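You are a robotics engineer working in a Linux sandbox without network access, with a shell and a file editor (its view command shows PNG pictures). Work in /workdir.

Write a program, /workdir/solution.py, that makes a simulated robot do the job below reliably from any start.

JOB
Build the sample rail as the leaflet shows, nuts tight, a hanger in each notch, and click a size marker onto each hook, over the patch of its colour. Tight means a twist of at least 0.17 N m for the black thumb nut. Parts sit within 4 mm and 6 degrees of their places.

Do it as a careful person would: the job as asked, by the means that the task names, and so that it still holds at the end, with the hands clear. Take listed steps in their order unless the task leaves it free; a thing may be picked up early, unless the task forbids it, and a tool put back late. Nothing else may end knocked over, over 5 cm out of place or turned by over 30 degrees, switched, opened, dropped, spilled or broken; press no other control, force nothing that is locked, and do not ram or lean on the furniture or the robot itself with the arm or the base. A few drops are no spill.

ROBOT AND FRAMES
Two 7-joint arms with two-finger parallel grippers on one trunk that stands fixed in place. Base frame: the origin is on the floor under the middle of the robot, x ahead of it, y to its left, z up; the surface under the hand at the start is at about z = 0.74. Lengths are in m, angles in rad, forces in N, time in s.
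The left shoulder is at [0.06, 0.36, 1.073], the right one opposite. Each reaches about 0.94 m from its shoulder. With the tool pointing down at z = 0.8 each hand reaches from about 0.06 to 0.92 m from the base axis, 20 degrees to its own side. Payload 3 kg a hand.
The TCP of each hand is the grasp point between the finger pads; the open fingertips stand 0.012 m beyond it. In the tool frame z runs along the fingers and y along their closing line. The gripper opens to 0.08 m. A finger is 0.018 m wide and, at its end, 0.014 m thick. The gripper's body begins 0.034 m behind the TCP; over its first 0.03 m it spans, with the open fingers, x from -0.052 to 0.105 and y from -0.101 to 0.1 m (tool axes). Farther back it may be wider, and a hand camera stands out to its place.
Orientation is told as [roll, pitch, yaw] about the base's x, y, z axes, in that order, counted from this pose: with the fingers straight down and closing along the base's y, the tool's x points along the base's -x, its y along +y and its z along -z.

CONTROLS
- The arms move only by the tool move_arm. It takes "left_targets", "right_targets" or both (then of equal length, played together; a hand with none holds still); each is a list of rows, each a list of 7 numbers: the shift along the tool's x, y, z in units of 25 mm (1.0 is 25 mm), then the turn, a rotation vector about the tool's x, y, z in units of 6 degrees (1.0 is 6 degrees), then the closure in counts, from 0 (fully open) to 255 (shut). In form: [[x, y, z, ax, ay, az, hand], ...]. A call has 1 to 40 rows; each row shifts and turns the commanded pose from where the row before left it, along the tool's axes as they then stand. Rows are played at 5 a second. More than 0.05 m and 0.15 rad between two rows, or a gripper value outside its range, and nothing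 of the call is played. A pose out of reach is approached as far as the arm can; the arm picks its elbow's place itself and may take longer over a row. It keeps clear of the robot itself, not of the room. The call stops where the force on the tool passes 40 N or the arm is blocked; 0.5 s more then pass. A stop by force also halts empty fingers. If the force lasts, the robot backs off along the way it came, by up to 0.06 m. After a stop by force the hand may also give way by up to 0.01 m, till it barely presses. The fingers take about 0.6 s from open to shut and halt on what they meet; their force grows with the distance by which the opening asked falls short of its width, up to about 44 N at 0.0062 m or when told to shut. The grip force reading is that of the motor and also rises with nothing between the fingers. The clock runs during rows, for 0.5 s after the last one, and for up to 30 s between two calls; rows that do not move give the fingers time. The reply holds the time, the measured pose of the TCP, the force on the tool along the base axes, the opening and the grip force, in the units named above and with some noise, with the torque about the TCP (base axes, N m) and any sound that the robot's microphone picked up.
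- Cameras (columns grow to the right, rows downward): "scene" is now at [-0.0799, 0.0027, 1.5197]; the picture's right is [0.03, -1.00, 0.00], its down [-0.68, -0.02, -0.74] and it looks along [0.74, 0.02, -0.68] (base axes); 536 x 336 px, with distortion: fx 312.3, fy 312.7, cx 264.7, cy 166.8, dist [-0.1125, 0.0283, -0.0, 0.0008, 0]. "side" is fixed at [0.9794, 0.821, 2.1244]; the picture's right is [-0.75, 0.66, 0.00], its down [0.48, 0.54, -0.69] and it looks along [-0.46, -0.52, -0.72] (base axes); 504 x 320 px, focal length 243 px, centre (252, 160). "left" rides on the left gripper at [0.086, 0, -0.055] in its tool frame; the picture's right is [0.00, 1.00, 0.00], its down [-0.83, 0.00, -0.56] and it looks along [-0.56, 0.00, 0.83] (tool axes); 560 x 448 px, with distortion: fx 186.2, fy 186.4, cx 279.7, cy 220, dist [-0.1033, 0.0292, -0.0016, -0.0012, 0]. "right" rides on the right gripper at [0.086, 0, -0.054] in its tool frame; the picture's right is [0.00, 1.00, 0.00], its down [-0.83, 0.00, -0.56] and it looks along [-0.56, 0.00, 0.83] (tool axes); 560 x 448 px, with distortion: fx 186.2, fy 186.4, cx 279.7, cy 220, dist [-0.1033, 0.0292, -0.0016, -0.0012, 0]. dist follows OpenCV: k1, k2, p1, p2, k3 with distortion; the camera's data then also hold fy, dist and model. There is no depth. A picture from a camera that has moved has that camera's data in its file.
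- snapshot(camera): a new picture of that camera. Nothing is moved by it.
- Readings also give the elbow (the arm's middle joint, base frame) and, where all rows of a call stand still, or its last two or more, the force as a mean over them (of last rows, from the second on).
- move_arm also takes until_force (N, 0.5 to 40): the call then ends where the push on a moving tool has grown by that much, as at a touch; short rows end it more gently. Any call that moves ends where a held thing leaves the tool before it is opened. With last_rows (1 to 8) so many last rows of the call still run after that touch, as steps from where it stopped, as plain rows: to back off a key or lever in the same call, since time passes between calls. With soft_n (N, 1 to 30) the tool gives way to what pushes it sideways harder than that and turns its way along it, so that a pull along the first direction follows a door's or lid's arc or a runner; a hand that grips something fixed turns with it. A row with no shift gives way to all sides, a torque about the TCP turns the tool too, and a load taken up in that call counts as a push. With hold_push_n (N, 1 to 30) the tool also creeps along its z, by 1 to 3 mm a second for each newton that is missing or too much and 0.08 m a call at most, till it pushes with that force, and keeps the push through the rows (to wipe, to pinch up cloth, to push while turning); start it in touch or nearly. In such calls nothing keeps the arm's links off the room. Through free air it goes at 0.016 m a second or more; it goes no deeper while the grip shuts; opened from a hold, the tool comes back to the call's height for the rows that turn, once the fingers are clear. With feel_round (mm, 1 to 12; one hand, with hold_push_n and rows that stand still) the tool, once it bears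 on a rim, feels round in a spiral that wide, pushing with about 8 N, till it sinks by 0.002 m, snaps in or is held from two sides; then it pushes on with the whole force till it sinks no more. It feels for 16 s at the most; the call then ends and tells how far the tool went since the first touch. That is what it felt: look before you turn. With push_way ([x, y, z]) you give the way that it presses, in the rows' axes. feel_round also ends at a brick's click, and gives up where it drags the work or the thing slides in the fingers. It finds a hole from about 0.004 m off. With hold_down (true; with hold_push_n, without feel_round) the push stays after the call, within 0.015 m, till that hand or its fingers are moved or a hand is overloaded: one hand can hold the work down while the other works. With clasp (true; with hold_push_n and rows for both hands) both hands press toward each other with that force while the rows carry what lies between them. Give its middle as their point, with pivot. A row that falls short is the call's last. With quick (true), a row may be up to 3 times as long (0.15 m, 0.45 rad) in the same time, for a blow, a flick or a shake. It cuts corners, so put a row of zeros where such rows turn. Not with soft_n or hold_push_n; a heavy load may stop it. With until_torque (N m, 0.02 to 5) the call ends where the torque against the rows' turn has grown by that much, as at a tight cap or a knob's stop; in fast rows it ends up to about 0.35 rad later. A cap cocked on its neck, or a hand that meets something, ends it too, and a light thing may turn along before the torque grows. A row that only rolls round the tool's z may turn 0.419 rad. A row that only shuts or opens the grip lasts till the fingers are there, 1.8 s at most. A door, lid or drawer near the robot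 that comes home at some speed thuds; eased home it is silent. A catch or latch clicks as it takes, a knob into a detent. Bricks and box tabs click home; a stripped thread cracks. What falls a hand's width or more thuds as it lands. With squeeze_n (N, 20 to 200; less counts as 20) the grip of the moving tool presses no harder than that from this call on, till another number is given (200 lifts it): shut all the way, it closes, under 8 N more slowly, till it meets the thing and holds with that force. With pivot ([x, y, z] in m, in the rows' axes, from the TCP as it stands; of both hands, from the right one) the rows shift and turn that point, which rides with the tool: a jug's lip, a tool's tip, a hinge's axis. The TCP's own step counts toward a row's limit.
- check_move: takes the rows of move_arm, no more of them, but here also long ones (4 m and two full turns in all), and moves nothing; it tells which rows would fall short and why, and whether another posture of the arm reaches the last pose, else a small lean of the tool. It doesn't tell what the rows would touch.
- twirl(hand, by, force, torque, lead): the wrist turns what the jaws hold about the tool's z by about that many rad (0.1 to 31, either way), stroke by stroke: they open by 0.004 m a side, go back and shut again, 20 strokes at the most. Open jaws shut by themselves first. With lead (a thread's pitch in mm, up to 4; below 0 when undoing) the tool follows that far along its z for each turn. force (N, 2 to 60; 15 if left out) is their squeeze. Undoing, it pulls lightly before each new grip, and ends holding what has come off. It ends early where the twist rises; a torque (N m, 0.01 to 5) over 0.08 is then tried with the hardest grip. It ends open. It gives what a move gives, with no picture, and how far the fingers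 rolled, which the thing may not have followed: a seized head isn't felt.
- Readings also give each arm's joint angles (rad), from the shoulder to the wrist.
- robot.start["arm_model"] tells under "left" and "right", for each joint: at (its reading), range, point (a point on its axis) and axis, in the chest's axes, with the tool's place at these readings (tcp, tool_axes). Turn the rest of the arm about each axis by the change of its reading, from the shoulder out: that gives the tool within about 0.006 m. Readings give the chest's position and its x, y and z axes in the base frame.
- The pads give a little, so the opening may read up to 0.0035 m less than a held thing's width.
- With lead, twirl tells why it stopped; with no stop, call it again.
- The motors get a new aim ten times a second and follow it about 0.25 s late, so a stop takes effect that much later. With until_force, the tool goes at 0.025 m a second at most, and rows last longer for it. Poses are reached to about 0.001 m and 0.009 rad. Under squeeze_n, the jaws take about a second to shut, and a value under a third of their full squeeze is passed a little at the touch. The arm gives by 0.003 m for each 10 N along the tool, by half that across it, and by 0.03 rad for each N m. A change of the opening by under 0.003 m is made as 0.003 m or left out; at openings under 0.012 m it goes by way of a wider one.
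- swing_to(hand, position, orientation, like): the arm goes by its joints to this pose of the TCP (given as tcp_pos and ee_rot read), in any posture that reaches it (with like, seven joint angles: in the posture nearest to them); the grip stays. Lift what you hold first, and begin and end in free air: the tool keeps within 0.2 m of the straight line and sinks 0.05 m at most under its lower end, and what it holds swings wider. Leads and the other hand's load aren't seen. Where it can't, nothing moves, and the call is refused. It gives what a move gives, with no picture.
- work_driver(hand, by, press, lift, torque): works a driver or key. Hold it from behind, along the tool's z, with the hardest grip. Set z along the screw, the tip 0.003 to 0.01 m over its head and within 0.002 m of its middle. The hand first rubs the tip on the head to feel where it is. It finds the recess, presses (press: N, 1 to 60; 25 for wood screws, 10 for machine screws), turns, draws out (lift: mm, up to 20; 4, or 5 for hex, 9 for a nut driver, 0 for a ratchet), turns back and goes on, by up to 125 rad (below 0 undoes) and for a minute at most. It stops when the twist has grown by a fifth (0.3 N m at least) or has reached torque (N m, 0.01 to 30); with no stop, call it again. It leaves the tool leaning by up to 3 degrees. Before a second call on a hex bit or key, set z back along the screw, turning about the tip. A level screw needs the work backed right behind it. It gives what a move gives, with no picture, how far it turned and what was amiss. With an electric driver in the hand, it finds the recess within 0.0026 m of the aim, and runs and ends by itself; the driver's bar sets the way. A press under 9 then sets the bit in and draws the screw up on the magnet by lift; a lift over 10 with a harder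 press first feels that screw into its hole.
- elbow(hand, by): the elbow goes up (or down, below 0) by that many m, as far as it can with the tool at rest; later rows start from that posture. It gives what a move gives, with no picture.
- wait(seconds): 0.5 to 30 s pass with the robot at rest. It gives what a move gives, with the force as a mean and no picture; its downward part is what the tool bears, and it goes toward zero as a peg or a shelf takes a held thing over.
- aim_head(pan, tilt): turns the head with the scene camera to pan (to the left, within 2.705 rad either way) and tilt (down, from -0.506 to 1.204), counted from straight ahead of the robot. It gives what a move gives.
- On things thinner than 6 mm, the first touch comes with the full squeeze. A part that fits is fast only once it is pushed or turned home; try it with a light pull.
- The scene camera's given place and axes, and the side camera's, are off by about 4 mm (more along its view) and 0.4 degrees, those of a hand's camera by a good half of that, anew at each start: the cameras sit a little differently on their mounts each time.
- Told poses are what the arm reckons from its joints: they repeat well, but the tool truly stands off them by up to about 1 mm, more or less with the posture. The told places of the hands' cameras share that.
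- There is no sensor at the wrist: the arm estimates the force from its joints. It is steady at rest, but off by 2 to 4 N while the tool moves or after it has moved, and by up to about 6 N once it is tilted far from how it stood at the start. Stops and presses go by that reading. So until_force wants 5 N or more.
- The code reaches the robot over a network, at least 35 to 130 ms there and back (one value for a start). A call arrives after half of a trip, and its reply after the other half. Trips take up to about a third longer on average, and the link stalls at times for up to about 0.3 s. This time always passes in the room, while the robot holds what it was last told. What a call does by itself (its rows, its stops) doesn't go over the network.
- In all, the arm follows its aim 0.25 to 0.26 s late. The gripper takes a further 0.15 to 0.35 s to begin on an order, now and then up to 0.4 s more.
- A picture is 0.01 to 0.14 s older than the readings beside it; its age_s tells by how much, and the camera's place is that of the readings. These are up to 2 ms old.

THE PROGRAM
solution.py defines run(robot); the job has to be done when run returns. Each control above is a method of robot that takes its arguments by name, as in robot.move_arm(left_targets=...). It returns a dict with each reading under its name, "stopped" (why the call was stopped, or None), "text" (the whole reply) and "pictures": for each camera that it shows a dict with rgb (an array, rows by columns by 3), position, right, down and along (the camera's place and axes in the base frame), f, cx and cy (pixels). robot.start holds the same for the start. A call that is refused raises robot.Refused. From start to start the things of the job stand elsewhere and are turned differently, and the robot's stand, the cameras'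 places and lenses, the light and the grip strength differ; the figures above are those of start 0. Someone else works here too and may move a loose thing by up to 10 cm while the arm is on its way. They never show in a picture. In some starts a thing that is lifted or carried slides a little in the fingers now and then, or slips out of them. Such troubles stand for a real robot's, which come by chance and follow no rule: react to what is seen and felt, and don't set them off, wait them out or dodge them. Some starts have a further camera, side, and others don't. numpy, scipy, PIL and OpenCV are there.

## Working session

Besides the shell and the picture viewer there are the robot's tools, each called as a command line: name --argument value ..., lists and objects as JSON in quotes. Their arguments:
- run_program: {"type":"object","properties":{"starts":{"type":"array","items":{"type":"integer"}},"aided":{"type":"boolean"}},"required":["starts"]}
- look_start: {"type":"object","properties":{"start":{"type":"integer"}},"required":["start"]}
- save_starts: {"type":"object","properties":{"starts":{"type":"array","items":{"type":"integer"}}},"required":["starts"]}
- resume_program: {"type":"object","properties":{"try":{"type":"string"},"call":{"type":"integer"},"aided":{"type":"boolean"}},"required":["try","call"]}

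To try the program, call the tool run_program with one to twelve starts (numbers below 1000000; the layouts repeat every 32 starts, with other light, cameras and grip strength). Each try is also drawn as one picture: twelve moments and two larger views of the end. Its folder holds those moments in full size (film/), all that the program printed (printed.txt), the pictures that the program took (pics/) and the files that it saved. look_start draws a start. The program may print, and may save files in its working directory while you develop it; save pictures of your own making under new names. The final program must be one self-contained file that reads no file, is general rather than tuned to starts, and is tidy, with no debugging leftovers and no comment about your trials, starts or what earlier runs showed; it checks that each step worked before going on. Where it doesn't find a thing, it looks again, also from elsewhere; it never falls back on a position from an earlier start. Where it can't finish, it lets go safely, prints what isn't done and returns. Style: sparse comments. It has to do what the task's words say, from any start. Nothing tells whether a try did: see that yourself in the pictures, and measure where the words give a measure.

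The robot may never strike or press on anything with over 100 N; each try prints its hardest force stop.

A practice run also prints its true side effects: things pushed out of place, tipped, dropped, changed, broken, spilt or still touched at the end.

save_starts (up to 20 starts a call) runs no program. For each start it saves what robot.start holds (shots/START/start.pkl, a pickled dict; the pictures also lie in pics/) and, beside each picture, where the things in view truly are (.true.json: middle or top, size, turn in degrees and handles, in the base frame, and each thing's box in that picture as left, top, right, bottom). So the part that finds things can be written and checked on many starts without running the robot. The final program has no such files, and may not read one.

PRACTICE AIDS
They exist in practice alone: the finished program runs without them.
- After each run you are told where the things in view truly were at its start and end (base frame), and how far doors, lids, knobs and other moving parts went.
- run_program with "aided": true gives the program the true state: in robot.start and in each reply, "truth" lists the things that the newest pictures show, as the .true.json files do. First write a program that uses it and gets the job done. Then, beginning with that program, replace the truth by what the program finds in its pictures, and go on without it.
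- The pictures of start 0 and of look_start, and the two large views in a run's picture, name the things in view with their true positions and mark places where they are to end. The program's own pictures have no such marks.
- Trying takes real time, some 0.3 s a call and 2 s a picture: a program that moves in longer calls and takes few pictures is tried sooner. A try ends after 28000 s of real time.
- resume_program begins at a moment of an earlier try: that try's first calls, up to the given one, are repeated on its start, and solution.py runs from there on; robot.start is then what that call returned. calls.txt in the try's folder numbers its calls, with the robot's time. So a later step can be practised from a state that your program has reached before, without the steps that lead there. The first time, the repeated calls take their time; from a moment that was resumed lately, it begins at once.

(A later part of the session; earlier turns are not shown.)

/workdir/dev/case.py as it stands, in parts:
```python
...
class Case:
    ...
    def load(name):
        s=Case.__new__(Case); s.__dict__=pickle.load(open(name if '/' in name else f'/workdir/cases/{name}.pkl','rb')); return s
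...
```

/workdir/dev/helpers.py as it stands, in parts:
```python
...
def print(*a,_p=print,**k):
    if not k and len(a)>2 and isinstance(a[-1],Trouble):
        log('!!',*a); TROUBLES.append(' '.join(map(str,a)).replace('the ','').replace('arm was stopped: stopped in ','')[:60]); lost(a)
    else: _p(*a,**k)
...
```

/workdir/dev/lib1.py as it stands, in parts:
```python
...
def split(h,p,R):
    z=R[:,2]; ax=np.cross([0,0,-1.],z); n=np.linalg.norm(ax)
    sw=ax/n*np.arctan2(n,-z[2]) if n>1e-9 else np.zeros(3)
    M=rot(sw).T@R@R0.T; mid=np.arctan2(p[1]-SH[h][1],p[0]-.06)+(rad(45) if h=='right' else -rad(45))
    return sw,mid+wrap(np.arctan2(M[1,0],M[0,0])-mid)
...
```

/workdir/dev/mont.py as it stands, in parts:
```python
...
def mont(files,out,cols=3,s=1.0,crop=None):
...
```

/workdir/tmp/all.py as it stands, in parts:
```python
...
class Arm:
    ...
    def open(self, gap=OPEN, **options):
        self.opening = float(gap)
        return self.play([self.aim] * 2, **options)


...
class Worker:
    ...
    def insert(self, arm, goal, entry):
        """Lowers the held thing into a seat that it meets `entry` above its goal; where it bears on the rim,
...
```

View /workdir/tmp/a.png

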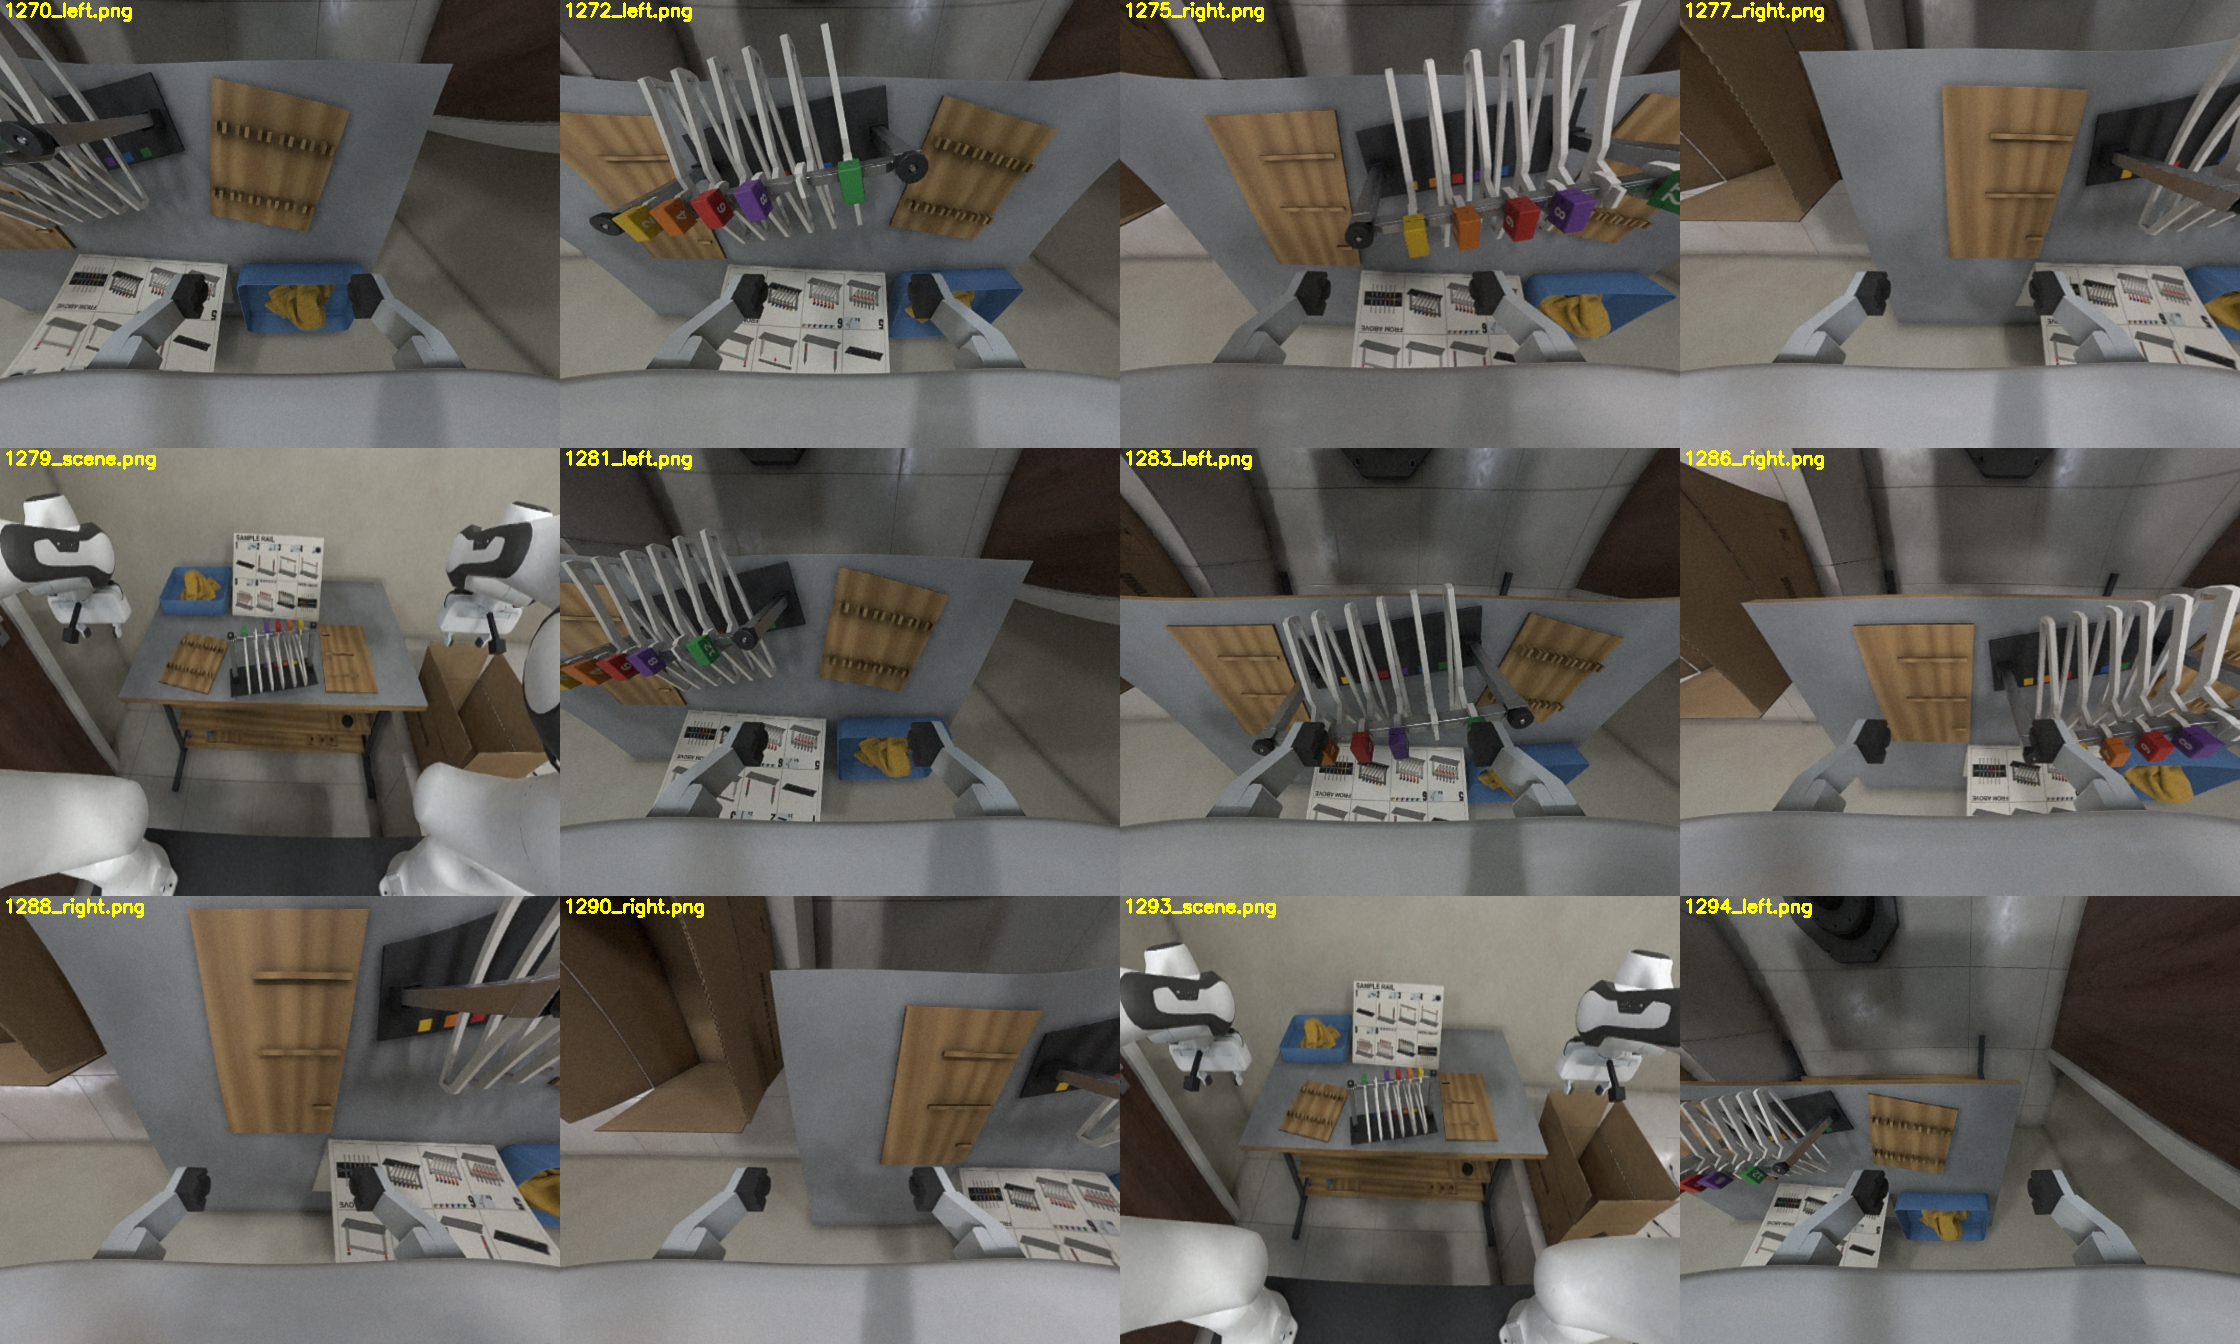

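View /workdir/runs/055_start635/film.png

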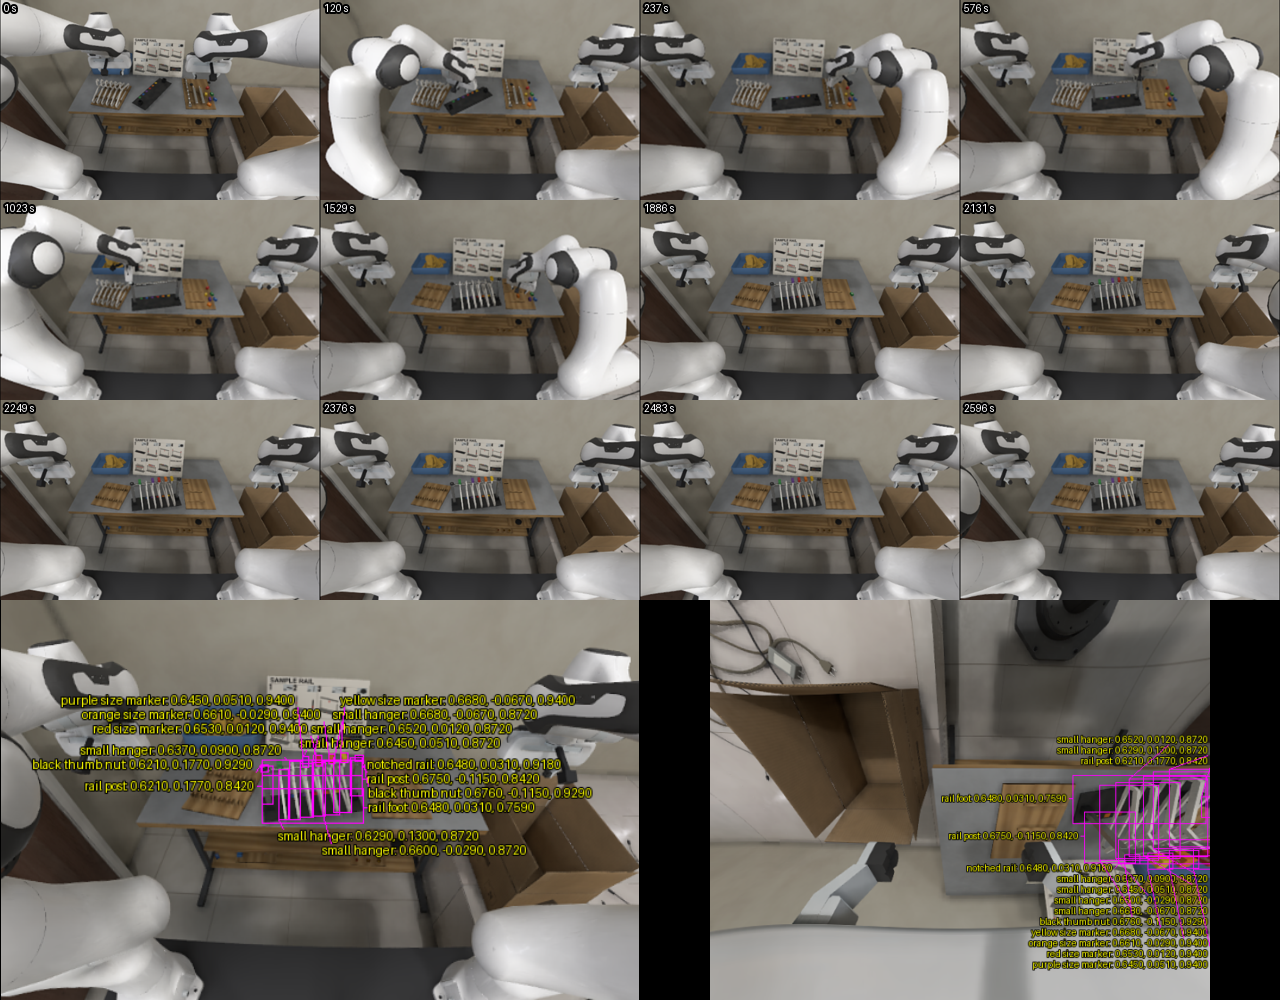

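```bash
cd /workdir && python - <<'E'
import sys,glob,cv2,json,numpy as np
sys.path.insert(0,'dev'); from mont import mont
fs=sorted(glob.glob('runs/055_start635/pics/*.png'),key=lambda f:int(f.split('/')[-1].split('_')[0]))
sc=[i for i,f in enumerate(fs) if 'scene' in f]
print([(i,fs[i].split('/')[-1]) for i in sc][:10])
k=[i for i in sc if int(fs[i].split('/')[-1].split('_')[0])>800][0]
ims=[]
for f in fs[k-12:k]:
    j=json.load(open(f[:-3]+'json')); print(f.split('/')[-1],np.round(j['position'],3))
    im=cv2.resize(cv2.imread(f),(560,448)); cv2.putText(im,f.split('/')[-1],(3,16),0,0.6,(0,255,255),2); ims.append(im)
mont(ims,'tmp/a.png',4)
E
```

```text
[(0, '000_scene.png'), (8, '019_scene.png'), (55, '258_scene.png'), (103, '566_scene.png'), (175, '884_scene.png'), (181, '897_scene.png'), (189, '916_scene.png'), (195, '929_scene.png'), (215, '1003_scene.png'), (221, '1016_scene.png')]
835_right.png [ 0.609 -0.343  0.864]
838_right.png [ 0.79  -0.454  0.808]
844_right.png [ 0.694 -0.37   0.897]
851_right.png [ 0.619 -0.412  0.871]
853_right.png [ 0.619 -0.314  0.87 ]
855_right.png [0.613 0.008 1.058]
857_right.png [0.551 0.085 1.058]
861_right.png [ 0.624 -0.42   0.863]
875_left.png [0.593 0.381 1.085]
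877_left.png [0.573 0.12  1.075]
880_right.png [ 0.574 -0.08   1.057]
882_right.png [ 0.604 -0.362  1.055]
```

View /workdir/tmp/a.png

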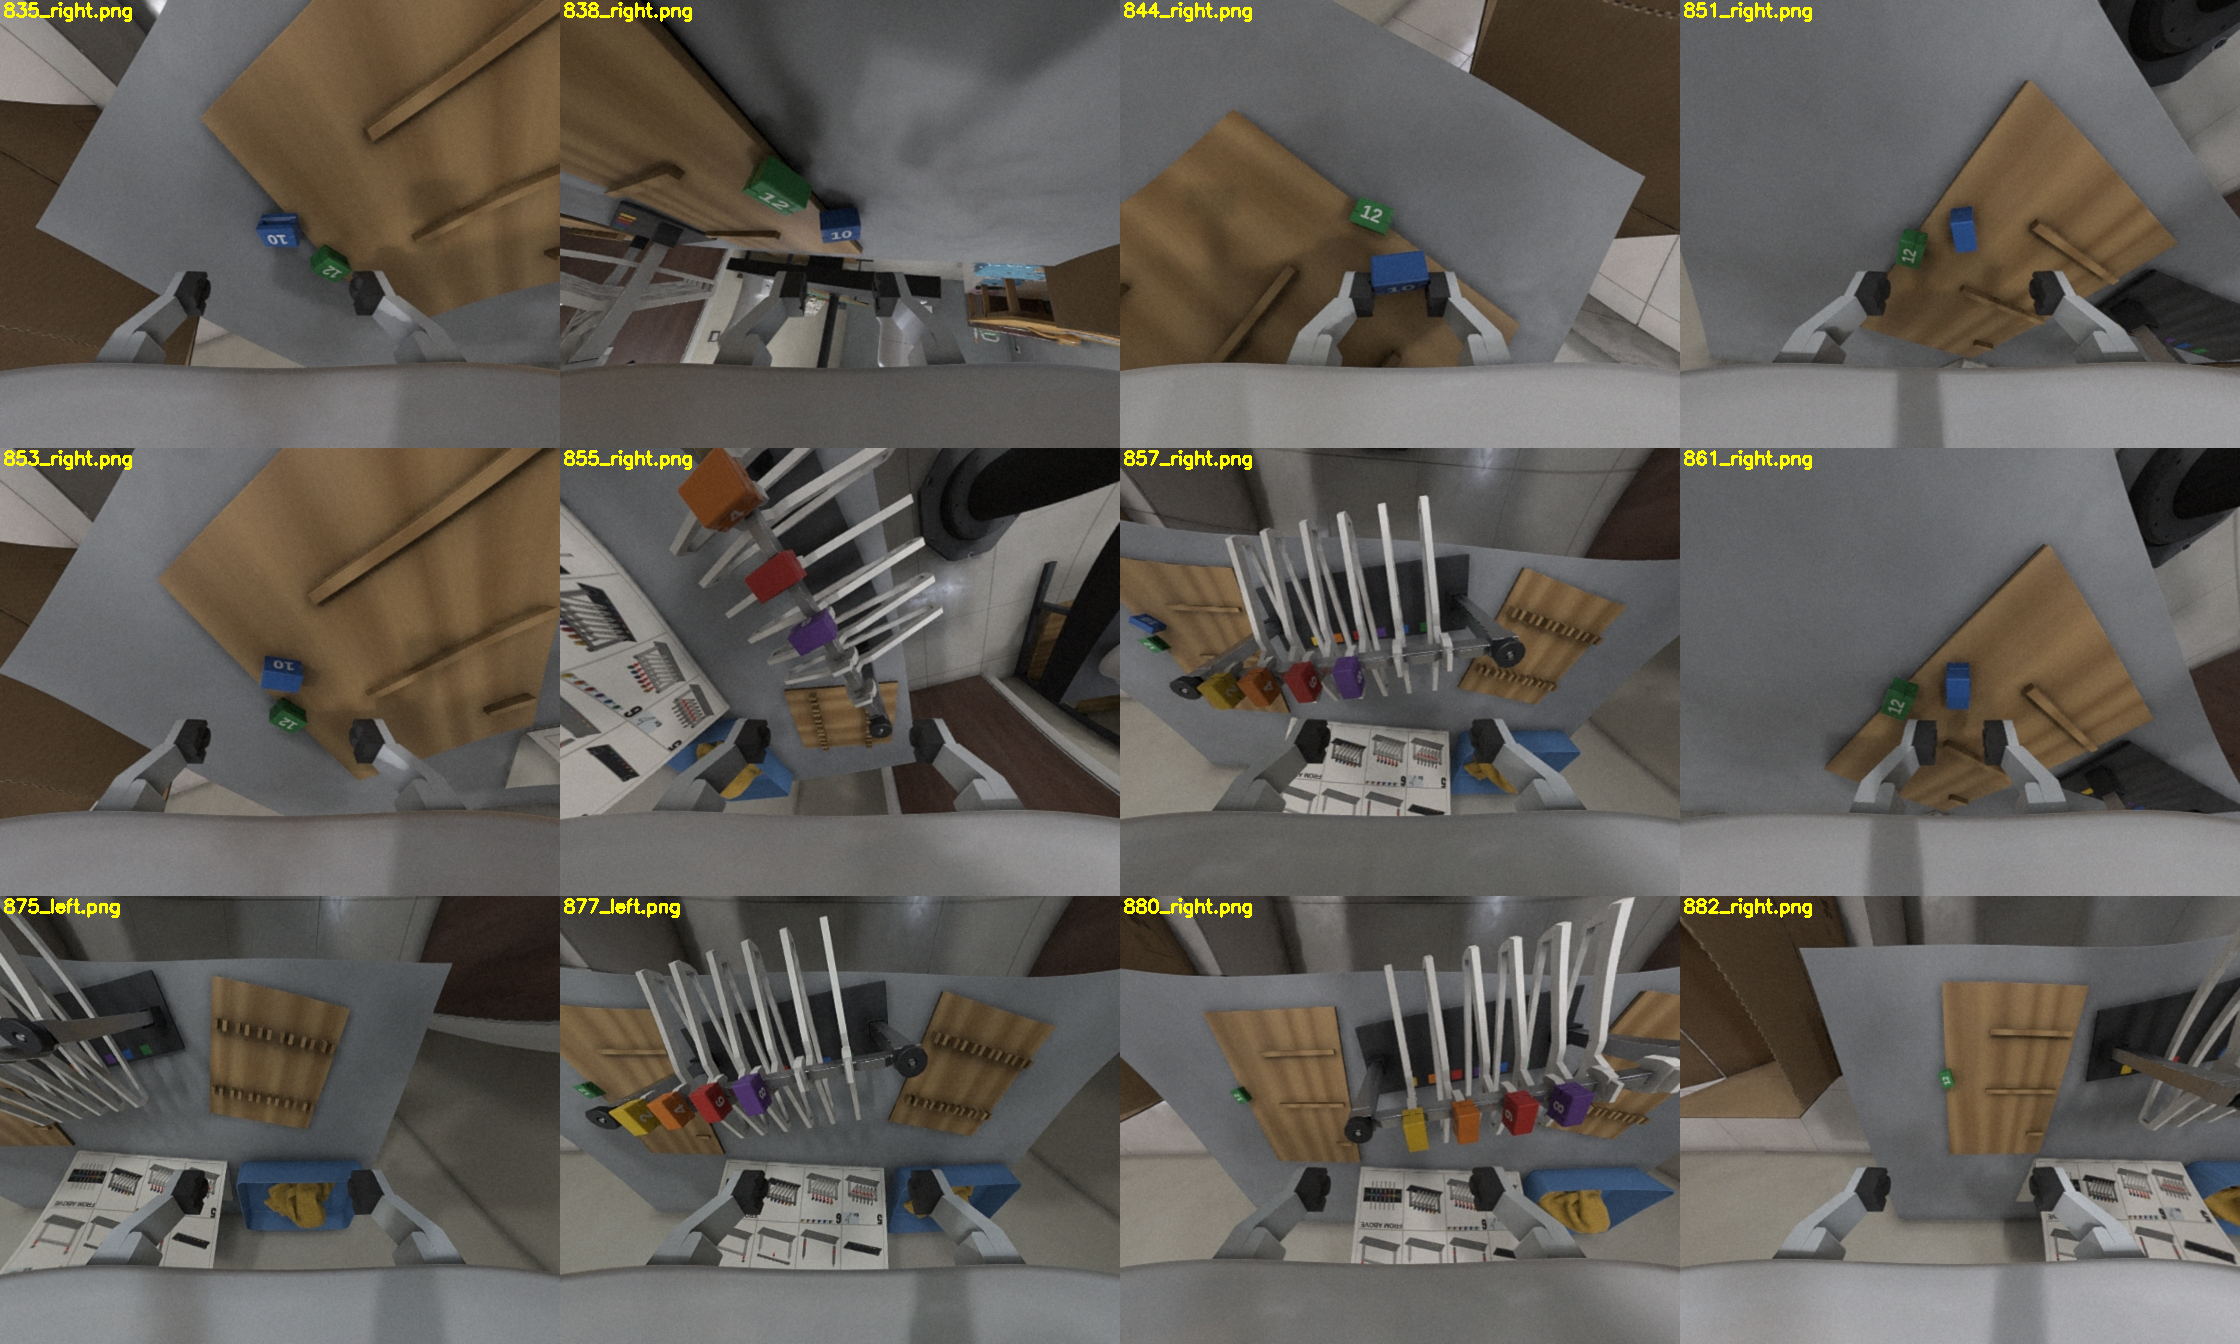

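```bash
cd /workdir && python - <<'E'
import sys,glob,cv2,json,numpy as np
sys.path.insert(0,'dev'); from mont import mont
d='runs/055_start635/pics/'
a,b=(cv2.imread(d+f) for f in('566_scene.png','884_scene.png'))
late=np.mean([cv2.imread(f) for f in glob.glob(d+'*_scene.png') if int(f.split('/')[-1].split('_')[0])>1000],axis=0).astype(np.uint8)
g=lambda im:cv2.resize(np.uint8(255*(im[50:300,90:536]/255.)**0.7),None,fx=2.2,fy=2.2,interpolation=cv2.INTER_CUBIC)
mont([g(a),g(late)],'tmp/a.png',2)
E
```

```text
(no output)
```

View /workdir/tmp/a.png

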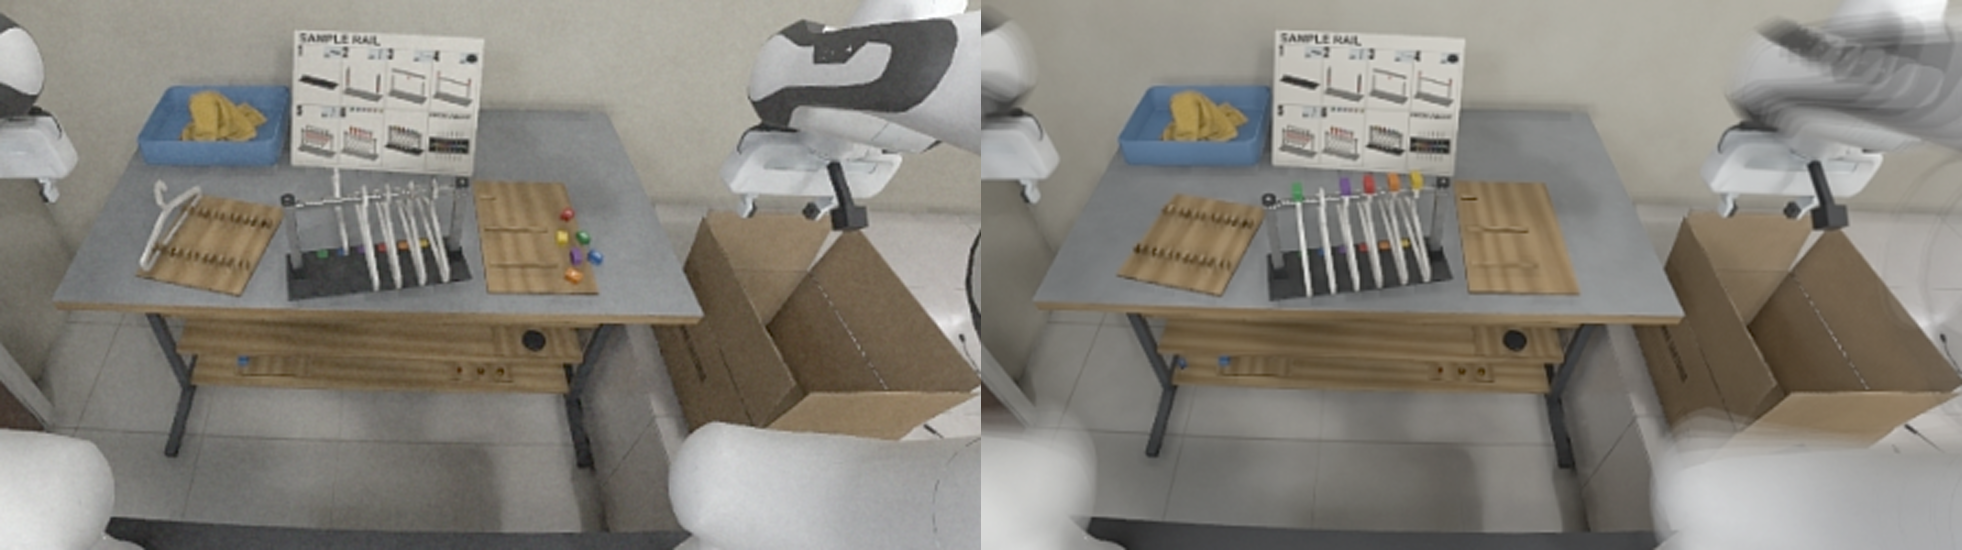

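```bash
cd /workdir && cmp solution.py runs/055_start635/solution.py && cmp solution.py runs/054_start612/solution.py && echo same; grep -nE "truth|pickle|#dev|imwrite|time\.sleep|[^.]\bopen\(" solution.py; grep -c "left the tool" runs/05[45]_start*/printed.txt | grep -v ":0"; grep -l "Not done" runs/05[45]_start*/printed.txt
```

```text
same
801:    def open(self, gap=OPEN, **options):
runs/054_start613/printed.txt:3
runs/054_start614/printed.txt:2
runs/054_start621/printed.txt:2
runs/054_start623/printed.txt:1
runs/055_start624/printed.txt:2
runs/055_start627/printed.txt:1
runs/055_start635/printed.txt:2
runs/054_start623/printed.txt
runs/055_start635/printed.txt
```

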